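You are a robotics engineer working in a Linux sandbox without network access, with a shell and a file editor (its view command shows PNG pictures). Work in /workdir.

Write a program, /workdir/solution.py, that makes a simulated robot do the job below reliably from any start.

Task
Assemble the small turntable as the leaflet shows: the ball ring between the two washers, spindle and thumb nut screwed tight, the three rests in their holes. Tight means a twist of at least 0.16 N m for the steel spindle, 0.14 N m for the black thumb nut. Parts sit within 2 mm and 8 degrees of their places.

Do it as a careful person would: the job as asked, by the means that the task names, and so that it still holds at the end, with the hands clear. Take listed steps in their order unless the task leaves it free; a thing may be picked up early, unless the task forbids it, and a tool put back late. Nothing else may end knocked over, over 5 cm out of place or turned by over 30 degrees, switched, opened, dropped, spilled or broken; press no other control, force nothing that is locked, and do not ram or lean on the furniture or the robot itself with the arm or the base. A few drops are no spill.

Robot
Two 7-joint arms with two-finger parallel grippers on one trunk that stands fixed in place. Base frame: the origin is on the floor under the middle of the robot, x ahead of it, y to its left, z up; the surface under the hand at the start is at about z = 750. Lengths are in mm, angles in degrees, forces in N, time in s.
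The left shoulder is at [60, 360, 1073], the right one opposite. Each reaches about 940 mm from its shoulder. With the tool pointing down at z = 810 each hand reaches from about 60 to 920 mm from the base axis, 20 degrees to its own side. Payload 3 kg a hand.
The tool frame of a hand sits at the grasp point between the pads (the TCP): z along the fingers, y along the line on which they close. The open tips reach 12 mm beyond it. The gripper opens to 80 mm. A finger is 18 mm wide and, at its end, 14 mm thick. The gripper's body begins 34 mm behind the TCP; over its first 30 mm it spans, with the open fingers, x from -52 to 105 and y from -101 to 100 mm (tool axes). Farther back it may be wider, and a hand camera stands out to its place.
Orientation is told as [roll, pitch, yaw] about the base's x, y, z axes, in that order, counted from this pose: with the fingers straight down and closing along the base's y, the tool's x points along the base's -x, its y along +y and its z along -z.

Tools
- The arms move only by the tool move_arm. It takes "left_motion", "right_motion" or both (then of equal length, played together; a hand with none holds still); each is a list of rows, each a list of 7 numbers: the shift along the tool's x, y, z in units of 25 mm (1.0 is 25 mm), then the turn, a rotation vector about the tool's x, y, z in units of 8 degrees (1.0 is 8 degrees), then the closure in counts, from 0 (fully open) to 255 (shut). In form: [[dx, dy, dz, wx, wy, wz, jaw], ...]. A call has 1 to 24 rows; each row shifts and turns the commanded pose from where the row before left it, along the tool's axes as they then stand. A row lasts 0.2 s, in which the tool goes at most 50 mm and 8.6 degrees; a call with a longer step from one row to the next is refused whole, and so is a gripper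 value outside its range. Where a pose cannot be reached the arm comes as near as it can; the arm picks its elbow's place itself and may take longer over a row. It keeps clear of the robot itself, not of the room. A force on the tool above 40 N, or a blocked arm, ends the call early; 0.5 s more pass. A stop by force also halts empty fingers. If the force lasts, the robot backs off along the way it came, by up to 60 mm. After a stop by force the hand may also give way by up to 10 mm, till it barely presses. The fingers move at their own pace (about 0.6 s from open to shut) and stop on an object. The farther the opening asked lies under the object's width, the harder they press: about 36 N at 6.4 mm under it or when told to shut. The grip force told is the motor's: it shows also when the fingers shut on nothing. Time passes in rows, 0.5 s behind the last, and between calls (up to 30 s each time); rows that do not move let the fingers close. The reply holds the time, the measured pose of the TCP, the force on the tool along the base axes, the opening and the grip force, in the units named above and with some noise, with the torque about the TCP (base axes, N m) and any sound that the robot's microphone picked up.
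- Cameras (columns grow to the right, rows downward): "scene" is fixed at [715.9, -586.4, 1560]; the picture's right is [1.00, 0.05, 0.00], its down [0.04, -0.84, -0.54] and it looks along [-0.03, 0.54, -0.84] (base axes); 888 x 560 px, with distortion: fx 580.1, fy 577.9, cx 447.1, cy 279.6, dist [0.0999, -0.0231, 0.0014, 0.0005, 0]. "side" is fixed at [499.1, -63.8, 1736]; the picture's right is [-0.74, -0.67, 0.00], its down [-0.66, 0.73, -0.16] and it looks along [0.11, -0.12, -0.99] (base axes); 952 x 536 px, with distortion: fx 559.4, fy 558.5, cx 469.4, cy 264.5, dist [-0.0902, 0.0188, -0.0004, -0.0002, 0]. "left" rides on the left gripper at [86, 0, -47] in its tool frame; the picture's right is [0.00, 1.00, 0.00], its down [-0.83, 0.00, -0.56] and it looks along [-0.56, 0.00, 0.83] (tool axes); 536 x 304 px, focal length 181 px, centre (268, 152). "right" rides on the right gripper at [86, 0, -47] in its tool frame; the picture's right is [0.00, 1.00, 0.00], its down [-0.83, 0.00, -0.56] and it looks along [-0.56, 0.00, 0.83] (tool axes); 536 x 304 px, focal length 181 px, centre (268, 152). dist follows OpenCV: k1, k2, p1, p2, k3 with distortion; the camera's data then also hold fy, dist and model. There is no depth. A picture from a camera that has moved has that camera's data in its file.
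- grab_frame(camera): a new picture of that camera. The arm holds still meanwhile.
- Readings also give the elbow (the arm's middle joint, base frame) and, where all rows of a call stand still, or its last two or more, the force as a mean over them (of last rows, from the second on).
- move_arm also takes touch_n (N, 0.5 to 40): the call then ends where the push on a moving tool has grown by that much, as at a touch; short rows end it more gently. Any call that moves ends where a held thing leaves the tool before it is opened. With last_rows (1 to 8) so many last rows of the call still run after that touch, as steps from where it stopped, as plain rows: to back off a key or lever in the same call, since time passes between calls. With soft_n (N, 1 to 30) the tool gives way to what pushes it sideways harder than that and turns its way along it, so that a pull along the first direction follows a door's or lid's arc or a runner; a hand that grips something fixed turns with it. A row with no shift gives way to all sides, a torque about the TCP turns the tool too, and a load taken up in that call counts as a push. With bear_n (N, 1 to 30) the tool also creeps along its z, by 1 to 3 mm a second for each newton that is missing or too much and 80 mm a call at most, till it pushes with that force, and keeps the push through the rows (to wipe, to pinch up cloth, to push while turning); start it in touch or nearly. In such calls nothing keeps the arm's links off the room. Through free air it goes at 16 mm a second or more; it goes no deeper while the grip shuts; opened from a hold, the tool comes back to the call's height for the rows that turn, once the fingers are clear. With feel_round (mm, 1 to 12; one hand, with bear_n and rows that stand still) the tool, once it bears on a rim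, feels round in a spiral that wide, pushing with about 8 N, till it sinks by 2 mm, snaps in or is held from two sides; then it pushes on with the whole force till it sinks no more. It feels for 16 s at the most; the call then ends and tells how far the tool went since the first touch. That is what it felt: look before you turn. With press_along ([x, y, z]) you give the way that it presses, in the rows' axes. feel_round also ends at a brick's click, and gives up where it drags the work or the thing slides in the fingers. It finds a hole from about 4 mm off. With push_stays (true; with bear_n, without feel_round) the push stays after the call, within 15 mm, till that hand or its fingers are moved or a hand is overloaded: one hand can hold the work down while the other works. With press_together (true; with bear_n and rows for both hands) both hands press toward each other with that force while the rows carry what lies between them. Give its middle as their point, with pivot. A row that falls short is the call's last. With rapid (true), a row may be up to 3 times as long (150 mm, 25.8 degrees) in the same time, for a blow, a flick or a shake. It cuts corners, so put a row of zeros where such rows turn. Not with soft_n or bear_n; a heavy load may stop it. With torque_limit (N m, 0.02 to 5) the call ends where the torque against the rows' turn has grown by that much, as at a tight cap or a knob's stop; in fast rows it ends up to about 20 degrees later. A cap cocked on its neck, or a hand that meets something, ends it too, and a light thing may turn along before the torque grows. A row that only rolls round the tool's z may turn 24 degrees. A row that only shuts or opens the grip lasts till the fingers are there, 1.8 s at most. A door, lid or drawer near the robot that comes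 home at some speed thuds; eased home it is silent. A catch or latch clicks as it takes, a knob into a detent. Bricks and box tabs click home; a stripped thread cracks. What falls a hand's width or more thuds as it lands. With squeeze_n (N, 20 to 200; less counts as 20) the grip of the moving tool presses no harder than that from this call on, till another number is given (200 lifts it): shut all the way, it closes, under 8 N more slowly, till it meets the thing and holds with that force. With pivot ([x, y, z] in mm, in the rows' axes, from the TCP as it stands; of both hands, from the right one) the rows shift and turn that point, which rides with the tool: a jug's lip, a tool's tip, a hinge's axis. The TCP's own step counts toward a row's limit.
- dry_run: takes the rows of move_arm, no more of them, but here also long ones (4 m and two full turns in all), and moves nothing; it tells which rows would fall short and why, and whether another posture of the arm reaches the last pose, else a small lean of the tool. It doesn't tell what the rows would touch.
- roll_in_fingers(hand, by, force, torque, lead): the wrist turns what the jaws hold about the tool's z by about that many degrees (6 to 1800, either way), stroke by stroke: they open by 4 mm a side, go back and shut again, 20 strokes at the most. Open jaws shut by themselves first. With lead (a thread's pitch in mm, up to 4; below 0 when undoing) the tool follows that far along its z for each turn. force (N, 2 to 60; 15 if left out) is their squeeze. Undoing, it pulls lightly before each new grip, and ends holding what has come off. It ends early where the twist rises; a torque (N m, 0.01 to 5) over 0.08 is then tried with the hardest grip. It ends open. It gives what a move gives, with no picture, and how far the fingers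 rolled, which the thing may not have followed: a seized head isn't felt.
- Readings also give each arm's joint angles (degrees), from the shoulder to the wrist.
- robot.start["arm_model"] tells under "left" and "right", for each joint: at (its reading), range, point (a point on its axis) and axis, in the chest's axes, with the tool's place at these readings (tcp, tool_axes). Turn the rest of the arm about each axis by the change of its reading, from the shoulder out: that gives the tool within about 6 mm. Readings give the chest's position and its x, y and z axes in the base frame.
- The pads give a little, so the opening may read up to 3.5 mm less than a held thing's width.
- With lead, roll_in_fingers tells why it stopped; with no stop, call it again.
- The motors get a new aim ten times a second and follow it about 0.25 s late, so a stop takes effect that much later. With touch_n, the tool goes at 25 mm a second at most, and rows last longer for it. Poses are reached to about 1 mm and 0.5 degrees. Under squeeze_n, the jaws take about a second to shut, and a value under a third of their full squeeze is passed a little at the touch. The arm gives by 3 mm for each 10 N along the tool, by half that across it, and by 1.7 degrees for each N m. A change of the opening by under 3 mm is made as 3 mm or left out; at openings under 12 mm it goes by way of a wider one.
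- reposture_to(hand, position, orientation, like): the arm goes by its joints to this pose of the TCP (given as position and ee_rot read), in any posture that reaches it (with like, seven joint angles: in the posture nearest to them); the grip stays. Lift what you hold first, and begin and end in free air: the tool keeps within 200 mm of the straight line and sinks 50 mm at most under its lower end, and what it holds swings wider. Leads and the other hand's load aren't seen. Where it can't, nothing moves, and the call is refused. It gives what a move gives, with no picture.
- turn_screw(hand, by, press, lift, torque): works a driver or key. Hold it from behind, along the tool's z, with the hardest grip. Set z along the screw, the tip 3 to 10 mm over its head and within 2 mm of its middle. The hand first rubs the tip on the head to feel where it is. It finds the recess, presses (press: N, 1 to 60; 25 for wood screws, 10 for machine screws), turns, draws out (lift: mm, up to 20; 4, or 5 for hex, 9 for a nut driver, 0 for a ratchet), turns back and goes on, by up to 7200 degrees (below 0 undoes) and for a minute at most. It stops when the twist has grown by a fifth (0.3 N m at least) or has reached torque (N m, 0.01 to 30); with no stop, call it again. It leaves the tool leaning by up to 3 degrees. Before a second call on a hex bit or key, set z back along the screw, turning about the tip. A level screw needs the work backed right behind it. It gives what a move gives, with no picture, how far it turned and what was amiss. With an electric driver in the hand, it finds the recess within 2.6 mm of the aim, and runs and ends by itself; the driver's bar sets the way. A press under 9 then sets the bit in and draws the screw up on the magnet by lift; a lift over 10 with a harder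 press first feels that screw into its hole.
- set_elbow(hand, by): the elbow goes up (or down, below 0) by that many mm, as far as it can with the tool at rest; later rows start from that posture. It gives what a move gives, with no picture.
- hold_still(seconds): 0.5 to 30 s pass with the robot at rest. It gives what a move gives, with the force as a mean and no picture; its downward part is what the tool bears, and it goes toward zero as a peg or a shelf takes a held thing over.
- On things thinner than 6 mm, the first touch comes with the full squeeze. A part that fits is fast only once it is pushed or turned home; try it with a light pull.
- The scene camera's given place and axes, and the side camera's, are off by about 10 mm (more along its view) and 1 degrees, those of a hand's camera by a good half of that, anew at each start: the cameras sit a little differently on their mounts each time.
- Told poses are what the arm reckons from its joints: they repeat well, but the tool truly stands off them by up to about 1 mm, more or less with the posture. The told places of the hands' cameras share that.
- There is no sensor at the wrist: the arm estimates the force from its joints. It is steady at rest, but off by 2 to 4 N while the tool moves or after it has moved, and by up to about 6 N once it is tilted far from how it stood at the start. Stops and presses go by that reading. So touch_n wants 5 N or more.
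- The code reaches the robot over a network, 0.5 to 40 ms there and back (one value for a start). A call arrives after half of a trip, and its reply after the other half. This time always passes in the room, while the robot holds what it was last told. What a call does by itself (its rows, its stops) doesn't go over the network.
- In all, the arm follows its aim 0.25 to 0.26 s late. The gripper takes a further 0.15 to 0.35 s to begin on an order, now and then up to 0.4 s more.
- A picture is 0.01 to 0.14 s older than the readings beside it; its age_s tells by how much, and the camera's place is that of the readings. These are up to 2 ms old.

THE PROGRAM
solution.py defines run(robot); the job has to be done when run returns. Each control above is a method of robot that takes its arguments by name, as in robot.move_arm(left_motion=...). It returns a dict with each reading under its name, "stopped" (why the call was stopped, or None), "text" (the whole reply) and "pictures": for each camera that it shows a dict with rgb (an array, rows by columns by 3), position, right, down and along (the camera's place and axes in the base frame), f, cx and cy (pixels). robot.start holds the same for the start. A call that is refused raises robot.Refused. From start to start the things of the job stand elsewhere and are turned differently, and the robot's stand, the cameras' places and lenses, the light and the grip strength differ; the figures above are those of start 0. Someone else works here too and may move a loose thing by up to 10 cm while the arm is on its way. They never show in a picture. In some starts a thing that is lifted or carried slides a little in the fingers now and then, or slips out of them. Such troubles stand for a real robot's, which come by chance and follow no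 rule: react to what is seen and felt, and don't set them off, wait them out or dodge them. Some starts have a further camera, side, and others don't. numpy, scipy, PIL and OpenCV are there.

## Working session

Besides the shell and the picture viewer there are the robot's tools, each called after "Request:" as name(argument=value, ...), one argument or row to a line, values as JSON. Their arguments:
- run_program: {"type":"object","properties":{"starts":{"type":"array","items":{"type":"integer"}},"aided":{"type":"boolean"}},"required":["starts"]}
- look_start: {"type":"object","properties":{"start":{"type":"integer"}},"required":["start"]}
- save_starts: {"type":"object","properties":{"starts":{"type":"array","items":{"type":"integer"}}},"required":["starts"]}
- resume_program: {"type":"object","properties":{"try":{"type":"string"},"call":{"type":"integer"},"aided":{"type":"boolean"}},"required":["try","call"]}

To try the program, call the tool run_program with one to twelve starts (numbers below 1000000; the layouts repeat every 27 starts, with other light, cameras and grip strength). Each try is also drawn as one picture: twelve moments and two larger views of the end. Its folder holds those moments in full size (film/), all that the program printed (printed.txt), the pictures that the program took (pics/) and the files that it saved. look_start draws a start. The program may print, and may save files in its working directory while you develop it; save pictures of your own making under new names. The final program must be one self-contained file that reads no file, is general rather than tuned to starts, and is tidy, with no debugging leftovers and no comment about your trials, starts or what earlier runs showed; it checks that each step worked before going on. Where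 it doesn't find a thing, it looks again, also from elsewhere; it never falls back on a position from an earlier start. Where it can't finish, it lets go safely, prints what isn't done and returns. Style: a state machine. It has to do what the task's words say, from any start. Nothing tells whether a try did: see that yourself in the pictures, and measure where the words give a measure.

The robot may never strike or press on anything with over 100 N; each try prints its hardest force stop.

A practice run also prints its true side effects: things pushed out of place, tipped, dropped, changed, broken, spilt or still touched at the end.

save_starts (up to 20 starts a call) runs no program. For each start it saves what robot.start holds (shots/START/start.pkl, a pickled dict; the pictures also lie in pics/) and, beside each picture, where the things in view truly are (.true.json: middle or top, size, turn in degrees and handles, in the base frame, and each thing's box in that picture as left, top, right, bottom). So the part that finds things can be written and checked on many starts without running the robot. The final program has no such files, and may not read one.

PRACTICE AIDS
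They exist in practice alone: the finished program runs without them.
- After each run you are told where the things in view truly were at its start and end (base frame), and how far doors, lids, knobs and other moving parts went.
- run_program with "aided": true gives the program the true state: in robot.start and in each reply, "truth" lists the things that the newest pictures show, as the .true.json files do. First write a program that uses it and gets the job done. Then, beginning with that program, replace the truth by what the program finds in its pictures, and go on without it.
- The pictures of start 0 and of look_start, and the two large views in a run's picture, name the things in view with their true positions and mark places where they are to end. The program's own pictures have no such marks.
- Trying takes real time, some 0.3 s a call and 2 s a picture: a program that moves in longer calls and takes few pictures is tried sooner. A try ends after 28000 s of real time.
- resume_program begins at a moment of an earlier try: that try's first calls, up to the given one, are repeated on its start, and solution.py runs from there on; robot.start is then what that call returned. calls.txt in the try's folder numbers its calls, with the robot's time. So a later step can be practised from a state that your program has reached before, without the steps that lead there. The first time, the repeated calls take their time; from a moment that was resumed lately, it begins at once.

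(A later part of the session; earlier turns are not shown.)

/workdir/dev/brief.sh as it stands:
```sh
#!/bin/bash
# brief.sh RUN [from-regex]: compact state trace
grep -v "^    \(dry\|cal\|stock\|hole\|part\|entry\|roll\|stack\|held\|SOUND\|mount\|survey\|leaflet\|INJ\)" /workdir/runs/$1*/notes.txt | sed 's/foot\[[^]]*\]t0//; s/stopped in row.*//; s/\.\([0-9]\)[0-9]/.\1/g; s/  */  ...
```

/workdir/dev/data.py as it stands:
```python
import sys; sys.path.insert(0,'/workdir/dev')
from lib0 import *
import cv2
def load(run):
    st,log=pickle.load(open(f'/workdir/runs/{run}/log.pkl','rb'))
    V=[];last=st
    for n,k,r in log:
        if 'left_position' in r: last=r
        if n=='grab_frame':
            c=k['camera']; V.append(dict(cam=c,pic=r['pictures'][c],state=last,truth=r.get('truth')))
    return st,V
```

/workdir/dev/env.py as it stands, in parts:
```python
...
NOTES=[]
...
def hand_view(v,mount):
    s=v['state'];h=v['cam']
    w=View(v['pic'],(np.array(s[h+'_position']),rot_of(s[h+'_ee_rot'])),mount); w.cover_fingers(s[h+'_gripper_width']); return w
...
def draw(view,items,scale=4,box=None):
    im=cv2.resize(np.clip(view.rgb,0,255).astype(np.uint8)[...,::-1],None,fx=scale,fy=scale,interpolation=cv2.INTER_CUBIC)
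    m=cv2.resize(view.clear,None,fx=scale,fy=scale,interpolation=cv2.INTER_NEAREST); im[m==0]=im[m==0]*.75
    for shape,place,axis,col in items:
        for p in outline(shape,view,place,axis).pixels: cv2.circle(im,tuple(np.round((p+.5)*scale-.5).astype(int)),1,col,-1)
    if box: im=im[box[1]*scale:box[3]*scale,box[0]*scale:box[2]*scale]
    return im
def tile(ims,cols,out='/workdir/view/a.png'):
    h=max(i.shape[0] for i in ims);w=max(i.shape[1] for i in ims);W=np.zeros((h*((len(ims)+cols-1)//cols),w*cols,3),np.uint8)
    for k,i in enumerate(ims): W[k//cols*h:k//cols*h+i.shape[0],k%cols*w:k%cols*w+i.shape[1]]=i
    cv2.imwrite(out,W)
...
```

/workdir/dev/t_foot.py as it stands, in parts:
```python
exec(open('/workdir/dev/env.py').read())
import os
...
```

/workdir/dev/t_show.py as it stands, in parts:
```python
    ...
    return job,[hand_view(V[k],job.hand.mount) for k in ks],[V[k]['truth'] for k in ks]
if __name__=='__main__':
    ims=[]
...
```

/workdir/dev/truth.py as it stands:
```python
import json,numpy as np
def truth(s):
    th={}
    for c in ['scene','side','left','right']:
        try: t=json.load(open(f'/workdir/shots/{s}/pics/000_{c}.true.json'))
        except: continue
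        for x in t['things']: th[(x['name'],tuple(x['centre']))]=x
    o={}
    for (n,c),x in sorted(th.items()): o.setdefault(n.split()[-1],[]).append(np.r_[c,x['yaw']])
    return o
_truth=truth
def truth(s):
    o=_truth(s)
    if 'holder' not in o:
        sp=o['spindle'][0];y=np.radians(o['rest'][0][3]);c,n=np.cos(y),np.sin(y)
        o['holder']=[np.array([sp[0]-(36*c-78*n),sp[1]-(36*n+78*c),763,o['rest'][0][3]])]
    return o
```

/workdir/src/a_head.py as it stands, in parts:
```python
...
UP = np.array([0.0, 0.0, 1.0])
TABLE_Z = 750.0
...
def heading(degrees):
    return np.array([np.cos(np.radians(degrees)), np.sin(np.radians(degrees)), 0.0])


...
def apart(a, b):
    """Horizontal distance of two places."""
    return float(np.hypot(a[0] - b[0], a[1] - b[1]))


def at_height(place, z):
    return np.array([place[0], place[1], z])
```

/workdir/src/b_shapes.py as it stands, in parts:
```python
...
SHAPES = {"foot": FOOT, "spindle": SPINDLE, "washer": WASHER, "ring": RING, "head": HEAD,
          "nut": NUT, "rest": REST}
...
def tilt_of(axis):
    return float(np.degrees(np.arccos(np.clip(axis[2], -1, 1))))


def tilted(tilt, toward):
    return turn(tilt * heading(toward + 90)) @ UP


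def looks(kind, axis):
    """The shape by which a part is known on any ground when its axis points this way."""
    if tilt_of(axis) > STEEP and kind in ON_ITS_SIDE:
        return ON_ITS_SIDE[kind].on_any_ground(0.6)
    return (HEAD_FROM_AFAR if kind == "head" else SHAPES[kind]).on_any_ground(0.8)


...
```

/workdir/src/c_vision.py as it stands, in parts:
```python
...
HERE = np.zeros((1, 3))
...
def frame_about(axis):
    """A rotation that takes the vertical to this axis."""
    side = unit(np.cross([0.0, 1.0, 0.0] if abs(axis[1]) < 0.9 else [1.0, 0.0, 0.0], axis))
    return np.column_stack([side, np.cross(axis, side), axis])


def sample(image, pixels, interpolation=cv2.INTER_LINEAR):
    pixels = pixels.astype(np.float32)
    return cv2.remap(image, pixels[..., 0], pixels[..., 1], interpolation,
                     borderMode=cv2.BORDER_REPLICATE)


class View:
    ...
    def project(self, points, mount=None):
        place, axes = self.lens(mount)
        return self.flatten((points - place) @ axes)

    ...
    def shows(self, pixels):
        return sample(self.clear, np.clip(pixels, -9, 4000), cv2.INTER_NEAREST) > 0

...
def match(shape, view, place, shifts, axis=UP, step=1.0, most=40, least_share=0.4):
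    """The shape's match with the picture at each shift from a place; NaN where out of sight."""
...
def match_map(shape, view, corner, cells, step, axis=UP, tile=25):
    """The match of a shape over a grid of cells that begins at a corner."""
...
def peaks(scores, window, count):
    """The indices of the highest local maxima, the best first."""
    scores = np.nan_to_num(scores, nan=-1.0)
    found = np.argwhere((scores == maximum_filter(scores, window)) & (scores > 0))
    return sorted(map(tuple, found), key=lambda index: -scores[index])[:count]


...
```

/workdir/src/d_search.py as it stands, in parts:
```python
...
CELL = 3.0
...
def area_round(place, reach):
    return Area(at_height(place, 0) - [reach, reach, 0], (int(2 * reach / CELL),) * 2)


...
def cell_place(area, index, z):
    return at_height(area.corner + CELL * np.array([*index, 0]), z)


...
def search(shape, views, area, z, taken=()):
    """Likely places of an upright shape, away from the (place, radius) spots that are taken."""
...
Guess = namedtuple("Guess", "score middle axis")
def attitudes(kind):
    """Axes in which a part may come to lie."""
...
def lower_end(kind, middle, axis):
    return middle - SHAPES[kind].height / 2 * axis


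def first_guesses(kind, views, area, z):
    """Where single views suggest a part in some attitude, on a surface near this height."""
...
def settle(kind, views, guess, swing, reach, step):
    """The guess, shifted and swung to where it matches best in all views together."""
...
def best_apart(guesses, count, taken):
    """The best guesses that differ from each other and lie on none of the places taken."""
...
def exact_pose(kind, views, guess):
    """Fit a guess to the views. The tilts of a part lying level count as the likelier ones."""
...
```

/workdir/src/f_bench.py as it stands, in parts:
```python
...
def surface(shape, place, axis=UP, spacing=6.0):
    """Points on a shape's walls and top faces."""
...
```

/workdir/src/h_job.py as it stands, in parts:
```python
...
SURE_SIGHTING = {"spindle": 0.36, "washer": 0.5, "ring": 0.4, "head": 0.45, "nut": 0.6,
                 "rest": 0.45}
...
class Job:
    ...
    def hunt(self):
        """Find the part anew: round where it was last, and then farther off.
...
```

```bash
cd /workdir && cat > dev/t_bench.py <<'EOF'
exec(open('/workdir/dev/env.py').read())
import os,multiprocessing as mp
cv2.setNumThreads(1)
def load_case(f):
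    c=pickle.load(open(f,'rb'));c['V']=[hand_view(v,c['mount']) for v in c['views']];return c
def true_axis(t):
    return np.array(t['axis']) if 'axis' in t else None
def do(f):
    c=load_case(f);t0=time.time();NOTES.clear()
    s=call_hunt(c)
    mid=s.place+SHAPES[c['kind']].height/2*s.axis
    errs=[(np.linalg.norm(mid-np.array(t['centre'])),t.get('tilt',0)) for t in c['truth']]
    e,tt=min(errs,default=(999,0))
    near=[(int(t.get('tilt',0)),int(t['centre'][2]-750),int(apart(t['centre'],c['spot']))) for t in c['near']]
    return os.path.basename(f)[:-4],c['kind'],s.quality,e,tilt_of(s.axis),tt,near,time.time()-t0,mid
def call_hunt(c):
    grounds=[(area_round(c['spot'],150),TABLE_Z+10)]
    if apart(c['spot'],c['foot'])<200: grounds+=[(area_round(c['foot'],75),TABLE_Z+z) for z in range(30,int(c['height']),23)]
    taken=[p+SHAPES[k].height/2*a for k,p,a in c['others']]
    return hunt(c['kind'],c['V'],grounds,taken)
if os.path.exists('/workdir/dev/call_hunt.py'): exec(open('/workdir/dev/call_hunt.py').read())
def report(R,show=True):
    n=Counter()
    for name,kind,q,e,ti,tt,near,dt,mid in R:
        ok=e<5 and abs(ti-tt)<15 or (e<5 and kind in('washer','ring','nut') and abs(180-ti-tt)<15);sure=q>SURE_SIGHTING[kind]
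        cls=('ok' if sure else 'ok-unsure') if ok else ('FALSE-SURE' if sure else ('miss' if near else 'none'))
        n[cls]+=1
        if show and cls not in('ok','none'): print(f'{name:24} {kind:8}{cls:11} q{q:.2f} e{e:.0f} tilt {ti:.0f} near {near} mid {np.round(mid)}')
    print(dict(n),'time',np.mean([r[7] for r in R]))
    for k in SURE_SIGHTING:
        g=sorted(r[2] for r in R if r[1]==k and r[3]<5);b=sorted(r[2] for r in R if r[1]==k and r[3]>=5)
        print(k,'good',np.round(g[:5],2),np.round(np.median(g),2) if g else '',len(g),'bad',np.round(b[-5:],2),len(b))
if __name__=='__main__':
    fs=[f for f in sorted(glob.glob('/workdir/dev/hunts/*.pkl')) if len(sys.argv)<3 or re.search(sys.argv[2],f+pickle.load(open(f,'rb'))['kind'])]
    with mp.Pool(2) as p: R=p.map(do,fs,1)
    pickle.dump(R,open(f'/workdir/dev/bench_{sys.argv[1]}.pkl','wb'));report(R)
EOF
python - <<'EOF'
import pickle
c=pickle.load(open('/workdir/dev/hunts/032_start0_94_0.pkl','rb'));print(c['truth'],c['near'])
EOF
export OMP_NUM_THREADS=1 OPENBLAS_NUM_THREADS=1; time python dev/t_bench.py base
```

```text
[{'name': 'brass ball ring', 'centre': [716.0, -142.0, 753.0], 'size': [40.0, 40.0, 6.0], 'yaw': 121.0, 'tilt': 180, 'foot_top_z': [750.0, 756.0]}] [{'name': 'brass ball ring', 'centre': [716.0, -142.0, 753.0], 'size': [40.0, 40.0, 6.0], 'yaw': 121.0, 'tilt': 180, 'foot_top_z': [750.0, 756.0]}]
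032_start0_303_0         rest    FALSE-SURE  q0.56 e316 tilt 0 near [(90, 24, 118)] mid [612. -38. 831.]
032_start11_191_0        ring    ok-unsure   q0.37 e3 tilt 9 near [(0, 27, 0)] mid [698. -16. 775.]
032_start11_25_0         spindle ok-unsure   q0.32 e1 tilt 84 near [] mid [746.  35. 773.]
032_start3_121_3         washer  ok-unsure   q0.46 e1 tilt 30 near [(148, 12, 1)] mid [628. -37. 761.]
032_start3_362_0         washer  ok-unsure   q0.38 e0 tilt 39 near [(39, 82, 3)] mid [535.  32. 832.]
032_start3_362_6         washer  ok-unsure   q0.44 e1 tilt 38 near [(39, 82, 126)] mid [534.  32. 831.]
035_start12_190_0        ring    ok-unsure   q0.37 e3 tilt 0 near [(0, 27, 1)] mid [771. -76. 776.]
035_start12_190_3        ring    ok-unsure   q0.38 e3 tilt 0 near [(0, 27, 81)] mid [770. -76. 775.]
035_start14_232_0        head    ok-unsure   q0.25 e2 tilt 23 near [(25, 41, 69)] mid [554. -56. 790.]
035_start14_408_0        rest    ok-unsure   q0.45 e1 tilt 90 near [(90, 8, 50)] mid [ 649. -219.  758.]
035_start20_347_0        rest    ok-unsure   q0.34 e2 tilt 90 near [(90, 8, 35)] mid [ 456. -488.  758.]
035_start20_511_0        rest    ok-unsure   q0.32 e1 tilt 106 near [(108, 12, 49)] mid [ 473. -487.  762.]
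035_start24_227_0        washer  ok-unsure   q0.39 e1 tilt 27 near [(152, 29, 39)] mid [625.  -9. 778.]
042_start1090_152_0      washer  ok-unsure   q0.47 e1 tilt 36 near [(36, 82, 3)] mid [642.  31. 832.]
042_start1090_152_3      washer  ok-unsure   q0.37 e2 tilt 36 near [(36, 82, 145)] mid [641.  31. 834.]
042_start1090_424_0      head    ok-unsure   q0.34 e1 tilt 24 near [(22, 90, 5)] mid [640.  37. 840.]
042_start1090_424_3      head    ok-unsure   q0.28 e2 tilt 24 near [] mid [640.  37. 842.]
042_start1090_424_6      head    ok-unsure   q0.38 e2 tilt 21 near [(22, 90, 116)] mid [640.  38. 842.]
042_start2001_180_0      spindle miss        q0.17 e164 tilt 106 near [(107, 16, 24)] mid [804. -32. 764.]
042_start2001_180_3      spindle miss        q0.26 e143 tilt 0 near [(107, 16, 112)] mid [658. -72. 790.]
042_start2002_256_3      spindle FALSE-SURE  q0.37 e137 tilt 0 near [] mid [ 797. -226.  792.]
042_start2002_57_0       spindle miss        q0.28 e93 tilt 29 near [(107, 16, 9)] mid [ 838. -183.  776.]
042_start2002_57_3       spindle miss        q0.32 e199 tilt 0 near [(107, 16, 106)] mid [ 756. -280.  790.]
042_start2003_186_3      ring    miss        q0.28 e281 tilt 28 near [(90, 19, 158)] mid [538.  39. 852.]
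042_start2003_186_6      ring    FALSE-SURE  q0.40 e306 tilt 22 near [(90, 19, 46)] mid [501. -30. 813.]
042_start2003_33_0       spindle miss        q0.30 e73 tilt 0 near [(28, 32, 85)] mid [ 681. -111.  791.]
042_start2004_27_0       spindle miss        q0.30 e161 tilt 0 near [(129, 24, 55)] mid [ 722. -141.  790.]
042_start2004_27_6       spindle miss        q0.30 e124 tilt 0 near [(129, 24, 59)] mid [747. -76. 790.]
042_start2005_383_0      rest    ok-unsure   q0.42 e1 tilt 90 near [(90, 8, 63)] mid [711. -81. 758.]
042_start2005_383_3      rest    ok-unsure   q0.35 e2 tilt 90 near [(90, 8, 114)] mid [711. -83. 759.]
042_start2006_236_0      ring    ok-unsure   q0.39 e1 tilt 0 near [(8, 22, 49)] mid [722.  77. 771.]
042_start2006_26_0       spindle miss        q0.30 e74 tilt 0 near [(0, 61, 86)] mid [734. -24. 791.]
042_start2007_136_0      washer  miss        q0.41 e49 tilt 53 near [(90, 20, 122)] mid [738.  10. 771.]
042_start2007_136_3      washer  miss        q0.29 e84 tilt 0 near [(90, 20, 48)] mid [772.  -8. 770.]
{'ok': 108, 'FALSE-SURE': 3, 'none': 10, 'ok-unsure': 20, 'miss': 11} time 6.831775975854773
spindle good [0.32 0.37 0.37 0.38 0.4 ] 0.57 18 bad [0.3  0.3  0.32 0.34 0.37] 11
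washer good [0.37 0.38 0.39 0.44 0.46] 0.71 24 bad [0.25 0.29 0.31 0.41 0.47] 5
ring good [0.37 0.37 0.38 0.39 0.4 ] 0.5 18 bad [0.28 0.31 0.4 ] 3
head good [0.25 0.28 0.34 0.38 0.51] 0.87 12 bad [0.23] 1
nut good [0.74 0.9  0.93 0.95 0.96] 0.94 6 bad [] 0
rest good [0.32 0.34 0.35 0.37 0.42] 0.81 51 bad [0.24 0.24 0.56] 3
real	8m46.526s
user	17m13.958s
sys	0m1.363s
```

```bash
cd /workdir && cat > dev/t_case.py <<'EOF'
exec(open('/workdir/dev/t_bench.py').read().split("if __name__")[0])
ims=[]
for a in sys.argv[1:]:
    c=load_case(f'/workdir/dev/hunts/{a}.pkl');t=(c['near'] or c['truth'])[0];print(a,t)
    for v in c['V']:
        p=np.clip(v.project(np.array(t['centre'],float)).astype(int),[50,32],[486,272]);ims.append(draw(v,[],3,(p[0]-50,p[1]-32,p[0]+50,p[1]+32)))
tile(ims,6)
EOF
python dev/t_case.py 042_start2001_180_0 042_start2001_180_3 042_start2002_57_0 042_start2002_57_3 042_start2003_33_0 042_start2004_27_0 042_start2006_26_0 032_start0_303_0 042_start2003_186_6 042_start2007_136_3
```

```text
042_start2001_180_0 {'name': 'steel spindle', 'centre': [674.0, 68.0, 766.0], 'size': [42.0, 42.0, 68.0], 'yaw': -61.0, 'tilt': 107, 'foot_top_z': [728.0, 805.0]}
042_start2001_180_3 {'name': 'steel spindle', 'centre': [674.0, 68.0, 766.0], 'size': [42.0, 42.0, 68.0], 'yaw': -61.0, 'tilt': 107, 'foot_top_z': [728.0, 805.0]}
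042_start2002_57_0 {'name': 'steel spindle', 'centre': [820.0, -93.0, 766.0], 'size': [42.0, 42.0, 68.0], 'yaw': -129.0, 'tilt': 107, 'foot_top_z': [732.0, 801.0]}
042_start2002_57_3 {'name': 'steel spindle', 'centre': [820.0, -93.0, 766.0], 'size': [42.0, 42.0, 68.0], 'yaw': -129.0, 'tilt': 107, 'foot_top_z': [732.0, 801.0]}
042_start2003_33_0 {'name': 'steel spindle', 'centre': [648.0, -47.0, 782.0], 'size': [42.0, 42.0, 68.0], 'yaw': 162.0, 'tilt': 28, 'foot_top_z': [740.0, 824.0]}
042_start2004_27_0 {'name': 'steel spindle', 'centre': [870.0, -79.0, 774.0], 'size': [42.0, 42.0, 68.0], 'yaw': -107.0, 'tilt': 129, 'foot_top_z': [730.0, 818.0]}
042_start2006_26_0 {'name': 'steel spindle', 'centre': [781.0, 30.0, 811.0], 'size': [42.0, 42.0, 68.0], 'yaw': 141.0, 'tilt': 0, 'foot_top_z': [777.0, 845.0]}
032_start0_303_0 {'name': 'red pot rest', 'centre': [890.0, -178.0, 774.0], 'size': [16.0, 16.0, 40.0], 'yaw': -175.0, 'tilt': 90, 'foot_top_z': [764.0, 783.0]}
042_start2003_186_6 {'name': 'brass ball ring', 'centre': [803.0, -5.0, 769.0], 'size': [40.0, 40.0, 6.0], 'yaw': -155.0, 'tilt': 90, 'foot_top_z': [745.0, 794.0]}
042_start2007_136_3 {'name': 'steel washer', 'centre': [689.0, 7.0, 770.0], 'size': [40.0, 40.0, 4.0], 'yaw': -54.0, 'tilt': 90, 'foot_top_z': [744.0, 796.0]}
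```

View /workdir/view/a.png

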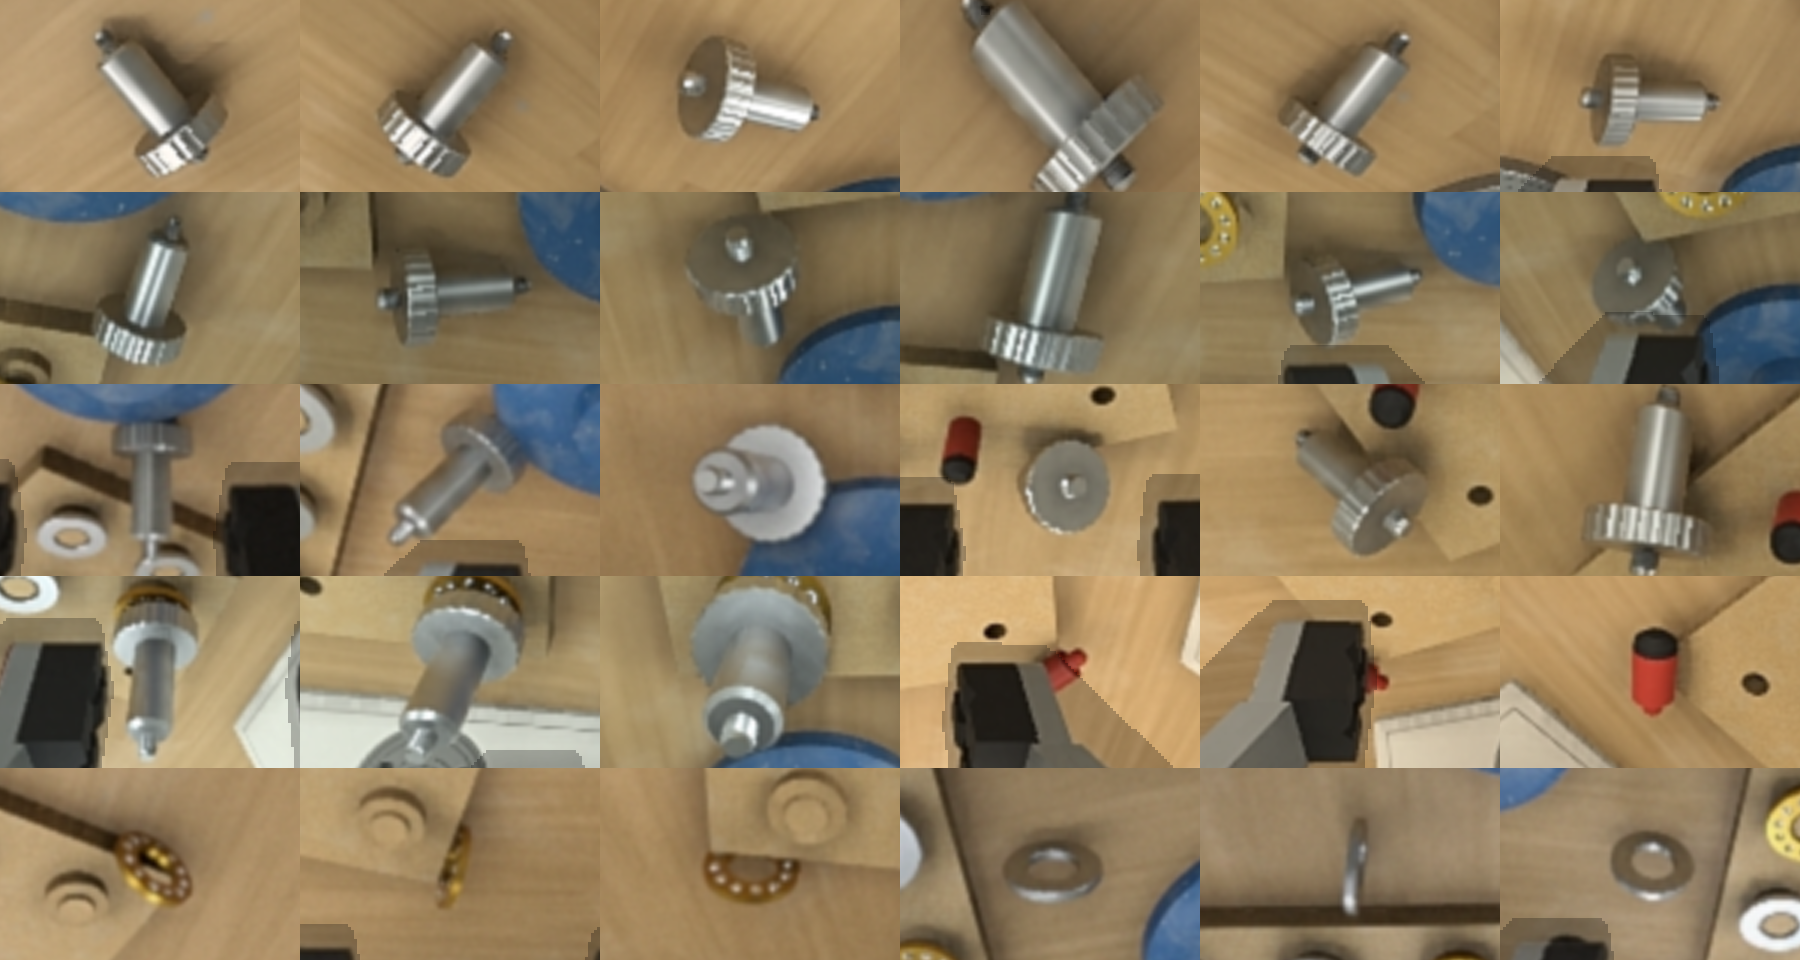

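```bash
cd /workdir && cat > dev/t_diag.py <<'EOF'
exec(open('/workdir/dev/t_bench.py').read().split("if __name__")[0])
ims=[]
for a in sys.argv[1:]:
    c=load_case(f'/workdir/dev/hunts/{a}.pkl');t=(c['near'] or c['truth'])[0];k=c['kind'];V=c['V'];mid=np.array(t['centre'],float)
    best=max((settle(k,V,Guess(0,mid,tilted(t.get('tilt',0),y)),0,3,1.5) for y in range(0,360,10)),key=lambda g:g.score)
    e=exact_pose(k,V,best)
    sh=looks(k,best.axis)
    print(a,'score at truth %.2f'%best.score,[np.round(match(sh,v,lower_end(k,best.middle,best.axis),HERE,best.axis)[0],2) for v in V],'exact q %.2f'%e.quality)
    taken=[p+SHAPES[kk].height/2*ax for kk,p,ax in c['others']]
    G=best_apart(first_guesses(k,V,area_round(c['spot'],150),TABLE_Z+10),300,taken)
    print('  ranks',[(i,round(float(g.score),2),int(np.linalg.norm(g.middle-mid)),round(g.axis@best.axis,2)) for i,g in enumerate(G) if np.linalg.norm(g.middle-mid)<20 and g.axis@best.axis>.9][:3],'30th',G[29].score,'top',G[0].score)
    for v in V:
        p=np.clip(v.project(mid).astype(int),[50,32],[486,272]);ims.append(draw(v,[(sh,e.place,e.axis,(0,255,0))],4,(p[0]-50,p[1]-32,p[0]+50,p[1]+32)))
tile(ims,3)
EOF
python dev/t_diag.py 042_start2001_180_0 042_start2001_180_3 042_start2002_57_0 042_start2002_57_3 042_start2003_33_0
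```

```text
042_start2001_180_0 score at truth 0.65 [np.float64(0.63), np.float64(0.69), np.float64(0.66)] exact q 0.58
  ranks [] 30th 0.6338072 top 0.88217473
042_start2001_180_3 score at truth 0.60 [np.float64(0.51), np.float64(0.65), np.float64(0.64)] exact q 0.51
  ranks [] 30th 0.61653167 top 0.83388495
042_start2002_57_0 score at truth 0.61 [np.float64(0.7), np.float64(0.57), np.float64(0.56)] exact q 0.52
  ranks [] 30th 0.62938297 top 0.80610436
042_start2002_57_3 score at truth 0.59 [np.float64(0.63), np.float64(0.58), np.float64(0.58)] exact q 0.46
  ranks [] 30th 0.6233509 top 0.87298673
042_start2003_33_0 score at truth 0.66 [np.float64(0.52), np.float64(0.71), np.float64(0.75)] exact q 0.53
  ranks [] 30th 0.63035357 top 0.87140495
```

```bash
cd /workdir && cat > dev/t_tone.py <<'EOF'
exec(open('/workdir/dev/t_bench.py').read().split("if __name__")[0])
from collections import defaultdict
D=defaultdict(list);W=[];poses={}
for f in sorted(glob.glob('/workdir/dev/hunts/*.pkl')):
    c=load_case(f);k=c['kind'];V=c['V']
    for v in V:
        v.wood=np.median(v.tones[v.clear>0],0);W.append(v.wood)
        D['all'].append((v.tones[v.clear>0]-v.wood)[::500])
        p=v.project(c['foot']+np.array([45*heading(a)+12*UP for a in range(0,360,30)]))[None]
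        if c['done']<5: D['foot'].append(sample(v.tones,p)[v.shows(p)]-v.wood)
    if not c['near']: continue
    t=c['near'][0];mid=np.array(t['centre'],float);ti=t.get('tilt',0)
    if k in('washer','ring','nut'): ti=min(ti,180-ti)
    best=max((settle(k,V,Guess(0,mid,tilted(ti,y)),0,0,1.5) for y in range(0,360,10 if ti>3 else 400)),key=lambda g:g.score)
    poses[os.path.basename(f)]=best
    pts=surface(SHAPES[k],lower_end(k,best.middle,best.axis),best.axis);pts=best.middle+(pts-best.middle)*(.8 if k in('spindle','rest','nut','head') else 1)
    if k in('washer','ring'): pts=best.middle+np.array([15*heading(a) for a in range(0,360,15)])@frame_about(best.axis).T
    for v in V:
        p=v.project(pts)[None];x=sample(v.tones,p)[v.shows(p)]-v.wood
        if len(x): D[k+('_side' if ti>45 else '')].append(x[np.linspace(0,len(x)-1,30).astype(int)])
print('wood',np.percentile(W,[0,5,50,95,100],axis=0).T)
for k,x in sorted(D.items()):
    x=np.vstack(x);print(k,len(x));print(np.percentile(x,[5,15,30,50,70,85,95],axis=0).T)
EOF
python dev/t_tone.py
```

```text
wood [[ 4.66  4.83  5.    5.17  5.31]
 [-0.62 -0.54 -0.38 -0.08 -0.04]
 [-0.02  0.01  0.13  0.21  0.23]]
all 131046
[[-0.64 -0.27 -0.12 -0.    0.09  0.18  0.28]
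 [-0.36 -0.22 -0.07  0.    0.08  0.3   0.38]
 [-0.16 -0.12 -0.03 -0.    0.03  0.09  0.14]]
foot 2603
[[-0.55 -0.46 -0.37 -0.28 -0.19 -0.09  0.03]
 [ 0.09  0.44  0.66  0.83  0.95  1.06  1.15]
 [-0.57 -0.51 -0.44 -0.38 -0.31 -0.17 -0.03]]
head 990
[[-0.52 -0.26 -0.17 -0.04  0.11  0.33  0.51]
 [ 0.04  0.07  0.1   0.14  0.2   0.36  0.4 ]
 [-0.16 -0.14 -0.09 -0.05 -0.04 -0.03 -0.01]]
nut 510
[[-1.37 -1.08 -0.95 -0.84 -0.76 -0.49 -0.41]
 [-0.23 -0.05  0.06  0.12  0.29  0.38  0.43]
 [-0.17 -0.15 -0.1  -0.04 -0.01  0.04  0.11]]
rest 1140
[[-1.24 -1.13 -1.02 -0.85 -0.66 -0.58 -0.49]
 [-1.01 -0.82 -0.72 -0.55 -0.    0.3   0.4 ]
 [-0.15 -0.1   0.04  0.53  0.73  0.79  0.84]]
rest_side 3420
[[-1.16 -0.91 -0.6  -0.41 -0.27 -0.17 -0.  ]
 [-0.92 -0.82 -0.7  -0.58 -0.42 -0.07  0.2 ]
 [-0.06  0.12  0.52  0.65  0.73  0.78  0.84]]
ring 1620
[[-0.43 -0.29 -0.17 -0.06  0.07  0.2   0.3 ]
 [-0.52 -0.38 -0.25 -0.11  0.05  0.16  0.27]
 [-0.11 -0.07 -0.04 -0.01  0.02  0.07  0.12]]
ring_side 180
[[-0.84 -0.7  -0.54 -0.33 -0.2  -0.09 -0.02]
 [-0.67 -0.51 -0.42 -0.25 -0.1  -0.04  0.06]
 [-0.    0.02  0.04  0.07  0.11  0.15  0.18]]
spindle 1170
[[-0.46 -0.37 -0.3  -0.2  -0.08  0.09  0.32]
 [ 0.01  0.08  0.16  0.28  0.38  0.43  0.47]
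 [-0.18 -0.16 -0.14 -0.1  -0.05 -0.03  0.01]]
spindle_side 1080
[[-0.6  -0.43 -0.3  -0.15  0.06  0.26  0.42]
 [-0.01  0.07  0.17  0.31  0.38  0.41  0.43]
 [-0.16 -0.15 -0.14 -0.12 -0.06 -0.02  0.01]]
washer 2010
[[-0.37 -0.29 -0.11  0.1   0.27  0.48  0.56]
 [ 0.01  0.08  0.13  0.32  0.41  0.43  0.46]
 [-0.18 -0.17 -0.15 -0.12 -0.05 -0.03  0.01]]
washer_side 240
[[-0.53 -0.45 -0.38 -0.32 -0.25 -0.16  0.25]
 [-0.3  -0.15 -0.08 -0.02  0.08  0.2   0.26]
 [-0.09 -0.07 -0.03  0.02  0.03  0.06  0.12]]
```

```bash
cd /workdir && cat > dev/call_hunt.py <<'EOF'
from scipy.ndimage import gaussian_filter
def first_guesses(kind, views, area, z):
    for axis in attitudes(kind):
        shape = looks(kind, axis)
        lift = shape.height / 2 * abs(axis[2]) + min(shape.radius, 20) * np.hypot(*axis[:2])
        level = lower_end(kind, (z + lift) * UP, axis)[2]
        charts = [match_map(shape, view, at_height(area.corner, level), area.cells, CELL, axis) for view in views]
        scores = np.mean([maximum_filter(np.nan_to_num(c, nan=0.4), 5) for c in charts], 0)
        scores = gaussian_filter(scores, 1)
        for index in peaks(scores, 9, 10):
            middle = cell_place(area, index, level) + shape.height / 2 * axis
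            yield Guess(scores[index], middle, axis)
EOF
export OMP_NUM_THREADS=1 OPENBLAS_NUM_THREADS=1; time python dev/t_bench.py joint spindle
```

```text
042_start2001_180_0      spindle miss        q0.22 e142 tilt 0 near [(107, 16, 24)] mid [729. -61. 792.]
042_start2001_180_3      spindle miss        q0.27 e145 tilt 9 near [(107, 16, 112)] mid [729. -64. 790.]
042_start2002_256_3      spindle FALSE-SURE  q0.37 e137 tilt 0 near [] mid [ 797. -226.  792.]
042_start2002_33_0       spindle miss        q0.29 e88 tilt 29 near [(107, 16, 43)] mid [ 840. -181.  776.]
042_start2002_57_0       spindle miss        q0.28 e93 tilt 29 near [(107, 16, 9)] mid [ 838. -183.  776.]
042_start2002_57_3       spindle miss        q0.32 e199 tilt 0 near [(107, 16, 106)] mid [ 756. -280.  790.]
042_start2003_33_0       spindle miss        q0.30 e73 tilt 0 near [(28, 32, 85)] mid [ 681. -111.  791.]
042_start2004_27_0       spindle miss        q0.30 e161 tilt 0 near [(129, 24, 55)] mid [ 722. -141.  790.]
042_start2004_27_6       spindle miss        q0.30 e124 tilt 0 near [(129, 24, 59)] mid [747. -76. 790.]
042_start2006_26_0       spindle miss        q0.30 e74 tilt 0 near [(0, 61, 86)] mid [734. -24. 791.]
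042_start2006_26_3       spindle miss        q0.34 e73 tilt 0 near [(0, 61, 70)] mid [735. -23. 791.]
{'none': 3, 'ok': 15, 'miss': 10, 'FALSE-SURE': 1} time 17.4530650089527
spindle good [0.38 0.4  0.45 0.46 0.49] 0.62 15 bad [0.3  0.32 0.34 0.34 0.37] 14
washer good []  0 bad [] 0
ring good []  0 bad [] 0
head good []  0 bad [] 0
nut good []  0 bad [] 0
rest good []  0 bad [] 0
real	4m20.798s
user	8m22.501s
sys	0m1.318s
```

```bash
cd /workdir && cat > dev/call_hunt.py <<'EOF'
from scipy.ndimage import gaussian_filter
MODE=os.environ.get('MODE','single')
def first_guesses(kind, views, area, z):
    for axis in attitudes(kind):
        shape = looks(kind, axis)
        level = z - surface(shape, HERE, axis)[:, 2].min()
        charts = [match_map(shape, view, at_height(area.corner, level), area.cells, CELL, axis) for view in views]
        if MODE=='single': L=[(np.nan_to_num(c),6) for c in charts]
        else: L=[(gaussian_filter(np.mean([maximum_filter(np.nan_to_num(c, nan=0.4), 5) for c in charts], 0),1),10)]
        for scores,n in L:
            for index in peaks(scores, 9, n):
                middle = cell_place(area, index, level) + shape.height / 2 * axis
                yield Guess(scores[index], middle, axis)
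EOF
export OMP_NUM_THREADS=1 OPENBLAS_NUM_THREADS=1; MODE=single python dev/t_bench.py single spindle | grep -v "\[\]  0"; MODE=joint python dev/t_bench.py joint spindle| grep -v "\[\]  0"
```

```text
042_start2002_256_3      spindle FALSE-SURE  q0.37 e137 tilt 0 near [] mid [ 797. -226.  792.]
042_start2004_27_0       spindle miss        q0.30 e161 tilt 0 near [(129, 24, 55)] mid [ 722. -141.  790.]
042_start2004_27_6       spindle miss        q0.27 e160 tilt 0 near [(129, 24, 59)] mid [ 723. -141.  790.]
{'none': 3, 'ok': 23, 'FALSE-SURE': 1, 'miss': 2} time 17.967971094723406
spindle good [0.41 0.42 0.43 0.46 0.46] 0.54 23 bad [0.27 0.3  0.3  0.34 0.37] 6
042_start2002_256_3      spindle FALSE-SURE  q0.37 e137 tilt 0 near [] mid [ 797. -226.  792.]
042_start2004_27_0       spindle miss        q0.30 e161 tilt 0 near [(129, 24, 55)] mid [ 722. -141.  790.]
042_start2004_27_6       spindle miss        q0.30 e124 tilt 0 near [(129, 24, 59)] mid [747. -76. 790.]
042_start2006_26_3       spindle miss        q0.34 e73 tilt 0 near [(0, 61, 70)] mid [735. -23. 791.]
{'none': 3, 'ok': 22, 'FALSE-SURE': 1, 'miss': 3} time 18.311137462484425
spindle good [0.41 0.42 0.43 0.45 0.46] 0.53 22 bad [0.3  0.3  0.34 0.34 0.37] 7
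```

```bash
cd /workdir && W=230 dev/brief.sh 042_start2005 | tail -75 | head -62
```

```text
 hunt (([728.9 -73.8 757.6] 90.0 0.5) ([689.4 -88.8 757.5] 90.0 0.3) ([737.4 -66.5 802.9] 52.3 0.2) ([668.3 -7.0 847.5] 90.0 0.1) ([651.4 38.0 822.3] 90.0 0.1))
 truth rest[710, -61, 830]t0 rest[710, -81, 758]t90 rest[653, 5, 830]t0
 found [710.1 -80.7 757.6] [-0.9 -0.3 0. ]
#942 t2742 8 rest PLAN rest[710, -61, 830]t0 rest[710, -81, 758]t90 rest[653, 5, 830]t0
 plan inf None None
#944 t2759 8 rest HUNT 
 hunt (([728.7 -73.7 757.6] 90.0 0.3) ([689.4 -87.1 757.4] 90.0 0.2) ([682.1 -39.6 845.3 ] 90.0 0.2) ([656.7 -1.4 822.3] 90.0 0.1) ([729.5 -47.9 798.1] 44.5 0.1))
 truth rest[710, -61, 830]t0 rest[710, -81, 758]t90 rest[653, 5, 830]t0
 hunt (([824.0 72.5 766.4 ] 47.5 0.1) ([775.9 40.8 782.2] 68.4 0.1) ([789.5 68.7 759.4] 50.2 0.1) ([803.1 44.2 771.5] 44.6 0.1) ([801.6 53.7 761.9] 90.0 0.1))
 truth rest[710, -61, 830]t0 rest[710, -81, 758]t90 rest[653, 5, 830]t0
 hunt (([656.1 -72.0 771.4] 90.0 0.1) ([704.1 -89.1 771.1] 74.2 0.1) ([729.4 -77.4 792.3] 47.6 0.1) ([652.3 -2.7 834.9] 79.3 0.1) ([688.6 3.6 840.5] 49.1 0.1))
 truth rest[710, -61, 830]t0 rest[710, -81, 758]t90 rest[653, 5, 830]t0
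 hunt (([725.9 -61.9 798.9] 0.0 0.2) ([719.2 -61.1 807.9] 101.0 0.2) ([622.3 13.3 821.5] 90.0 0.2) ([762.6 -69.5 798.0] 79.5 0.2) ([747.5 -66.6 813.9] 90.0 0.1))
 truth rest[710, -61, 830]t0 rest[710, -81, 758]t90 rest[653, 5, 830]t0
 hunt (([710.6 -56.8 807.8] 0.0 0.5) ([690.0 -85.8 756.6] 90.0 0.4) ([760.1 16.1 783.6] 59.1 0.2) ([692.7 5.2 822.8] 90.0 0.2) ([712.4 -64.3 768.4 ] 90.0 0.2))
 hunt (([729. -73.9 757.9] 90.0 0.3) ([656.8 -1.3 822.0] 90.0 0.2) ([632.8 30.0 822.9] 90.0 0.2) ([669.9 -19.6 847.4] 70.3 0.1) ([730.9 -44.2 798.6] 48.5 0.1))
 truth rest[710, -61, 830]t0 rest[710, -81, 758]t90 rest[653, 5, 830]t0
 hunt (([688.2 -87.0 757.5] 90.0 0.3) ([710.9 -87.2 753.4] 90.0 0.2) ([710.2 -81.1 768.4] 58.8 0.2) ([725.9 -81.7 761.6] 90.0 0.2) ([ 716.1 -110. 782.0] 63.2 0.1))
 hunt (([728.7 -73.0 757.2 ] 90.0 0.4) ([689.4 -87.6 757.0] 90.0 0.2) ([703.9 -65.9 821.0] 90.0 0.2) ([656.2 -2.3 822.3] 90.0 0.2) ([648.1 -1.0 820.4] 90.0 0.1))
 truth rest[710, -61, 830]t0 rest[710, -81, 758]t90 rest[653, 5, 830]t0
 hunt (([727.3 -73.4 757.1] 90.0 0.5) ([723.6 -84.6 765.0] 73.4 0.4) ([687.7 -87.1 757.8 ] 90.0 0.3) ([694.7 -99.0 768.5] 46.0 0.2) ([ 700.7 -119.6 784.8] 40.7 0.1))
 hunt (([728.8 -73.6 757.4] 90.0 0.3) ([689.4 -87.2 757.1] 90.0 0.2) ([656.4 -2. 822.2] 90.0 0.1) ([732.0 -76.7 805.6] 58.3 0.1) ([672.7 -24.6 839.1] 54.3 0.1))
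 truth rest[710, -61, 830]t0 rest[710, -81, 758]t90 rest[653, 5, 830]t0
 found [710.0 -80.0 757.2 ] [-0.9 -0.3 0. ]
#1013 t2984 8 rest PLAN rest[710, -61, 830]t0 rest[710, -81, 758]t90 rest[653, 5, 830]t0
 plan inf None None
#1014 t2999 8 rest HUNT 
 hunt (([728.6 -73.7 758.1] 90.0 0.3) ([689.3 -87.8 758.0] 90.0 0.3) ([738.0 -73.4 829.4] 90.0 0.2) ([654.9 36.5 818.6] 82.8 0.1) ([736.2 -73.9 806.3] 63.5 0.1))
 truth rest[710, -61, 830]t0 rest[710, -81, 758]t90 rest[653, 5, 830]t0
 hunt (([781.4 23.0 771.8] 64.4 0.1) ([787.0 65.0 760.7] 48.8 0.1) ([779.4 34.3 781.7] 61.9 0.1) ([802.1 43. 773.3] 51.8 0.1) ([ 895.8 -100.8 759.9] 90.0 0.1))
 truth rest[710, -61, 830]t0 rest[710, -81, 758]t90 rest[653, 5, 830]t0
 hunt (([723.0 -86.9 814.0] 68.0 0.1) ([638.2 27.8 821.0] 90.0 0.1) ([690.9 245.4 777.3] 57.8 0.1) ([710.3 -63.3 833.1] 90.0 0.1))
 truth rest[710, -61, 830]t0 rest[710, -81, 758]t90 rest[653, 5, 830]t0
 hunt (([736.6 -70.6 811.7] 68.0 0.1) ([635.0 11.1 803.8] 44.6 0.1) ([780.6 -72.0 777.0] 90.0 0.1) ([671.8 15.5 803.5] 46.6 0.1) ([701. -79.4 795.8] 41.8 0.0))
 truth rest[710, -61, 830]t0 rest[710, -81, 758]t90 rest[653, 5, 830]t0
 hunt (([652.3 6.8 809.7] 0.0 0.5) ([689.7 -86.3 757.3] 90.0 0.4) ([728.7 -72. 758.1] 90.0 0.4) ([652.7 -5.4 831.7] 49.8 0.2) ([718.1 -34.9 821.1] 50.1 0.2))
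 hunt (([729.8 -73.0 757.1] 90.0 0.4) ([690.9 -87.1 756.3] 90.0 0.2) ([628.0 23.9 824.6] 90.0 0.1) ([664. 31.1 798.3] 48.6 0.1) ([688.4 -6.9 803. ] 68.5 0.1))
 truth rest[710, -61, 830]t0 rest[710, -81, 758]t90 rest[653, 5, 830]t0
 hunt (([727.2 -73.3 757.4 ] 90.0 0.5) ([688.4 -86.3 757.2 ] 90.0 0.4) ([700.3 -82.7 752.7] 49.3 0.2) ([723.2 -96.4 770.9 ] 115.1 0.2) ([711.6 -77.9 755.7] 62.9 0.1))
 hunt (([728.8 -73.4 757.8] 90.0 0.4) ([689.5 -87.2 757.6] 90.0 0.3) ([656.3 37.2 820.9] 90.0 0.2) ([733.4 -72.3 823.7] 54.4 0.1) ([650.9 -2.7 821.4] 90.0 0.1))
 truth rest[710, -61, 830]t0 rest[710, -81, 758]t90 rest[653, 5, 830]t0
 hunt (([726.6 -74.7 758.4] 90.0 0.6) ([688.0 -86.4 759.3] 90.0 0.4) ([723.6 -69.6 759.2] 90.0 0.4) ([694.8 -98.0 767.5 ] 108.5 0.4) ([ 700.8 -104.8 769.0] 110.6 0.3))
 hunt (([728.9 -73.8 758.1] 90.0 0.4) ([689.4 -88.1 758.4] 90.0 0.3) ([651.0 -2.8 821.1] 90.0 0.2) ([675.1 -18.2 842.8] 90.0 0.2) ([735.0 -72.8 805.6] 60.2 0.1))
 truth rest[710, -61, 830]t0 rest[710, -81, 758]t90 rest[653, 5, 830]t0
 found [710.1 -80.7 758.1] [-0.9 -0.3 -0. ]
#1083 t3219 8 rest PLAN rest[710, -61, 830]t0 rest[710, -81, 758]t90 rest[653, 5, 830]t0
 plan inf None None
#1085 t3234 8 rest HUNT 
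 hunt (([728.7 -73.8 757.8] 90.0 0.5) ([689.2 -88.3 757.8] 90.0 0.3) ([723.0 -70.4 749.4] 52.7 0.2) ([651.7 37.8 821.4 ] 90.0 0.1) ([710.0 -18.7 846.4] 90.0 0.1))
 truth rest[710, -61, 830]t0 rest[710, -81, 758]t90 rest[653, 5, 830]t0
 found [709.9 -80.7 757.8] [-0.9 -0.3 -0. ]
#1091 t3255 8 rest PLAN rest[710, -61, 830]t0 rest[710, -81, 758]t90 rest[653, 5, 830]t0
 plan inf None None
#1093 t3270 8 rest HUNT 
 hunt (([728.7 -73.3 757.6] 90.0 0.3) ([690.1 -87.4 756.9] 90.0 0.2) ([731.7 -77.2 806.1] 59.7 0.2) ([705.1 -58.3 853.7] 90.0 0.1) ([648.7 1.0 820.3] 97.2 0.1))
 truth rest[710, -61, 830]t0 rest[710, -81, 758]t90 rest[653, 5, 830]t0
 hunt (([802.1 41.4 776.1] 82.7 0.1) ([802.6 43.4 772.6] 48.9 0.1) ([774.8 41.2 783.1] 69.7 0.1) ([824.0 80.1 749.9] 75.5 0.1) ([802.2 69.9 758.3] 44.6 0.0))
 truth rest[710, -61, 830]t0 rest[710, -81, 758]t90 rest[653, 5, 830]t0
 hunt (([657.0 -72.2 772.1] 90.0 0.1) ([729.2 -78.8 790.3] 47.3 0.1) ([687.1 10.7 841.3 ] 54.8 0.1) ([649.0 5.9 846.9] 90.0 0.0))
 truth rest[710, -61, 830]t0 rest[710, -81, 758]t90 rest[653, 5, 830]t0
 hunt (([715.1 -60.2 806.4] 0.0 0.3) ([776.4 -69.4 790.8] 90.0 0.2) ([768.8 -74.8 797.2] 90.0 0.1) ([621.1 14.0 819.8] 90.0 0.1) ([719.9 -60.3 801.9] 90.0 0.1))
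 truth rest[710, -61, 830]t0 rest[710, -81, 758]t90 rest[653, 5, 830]t0
```

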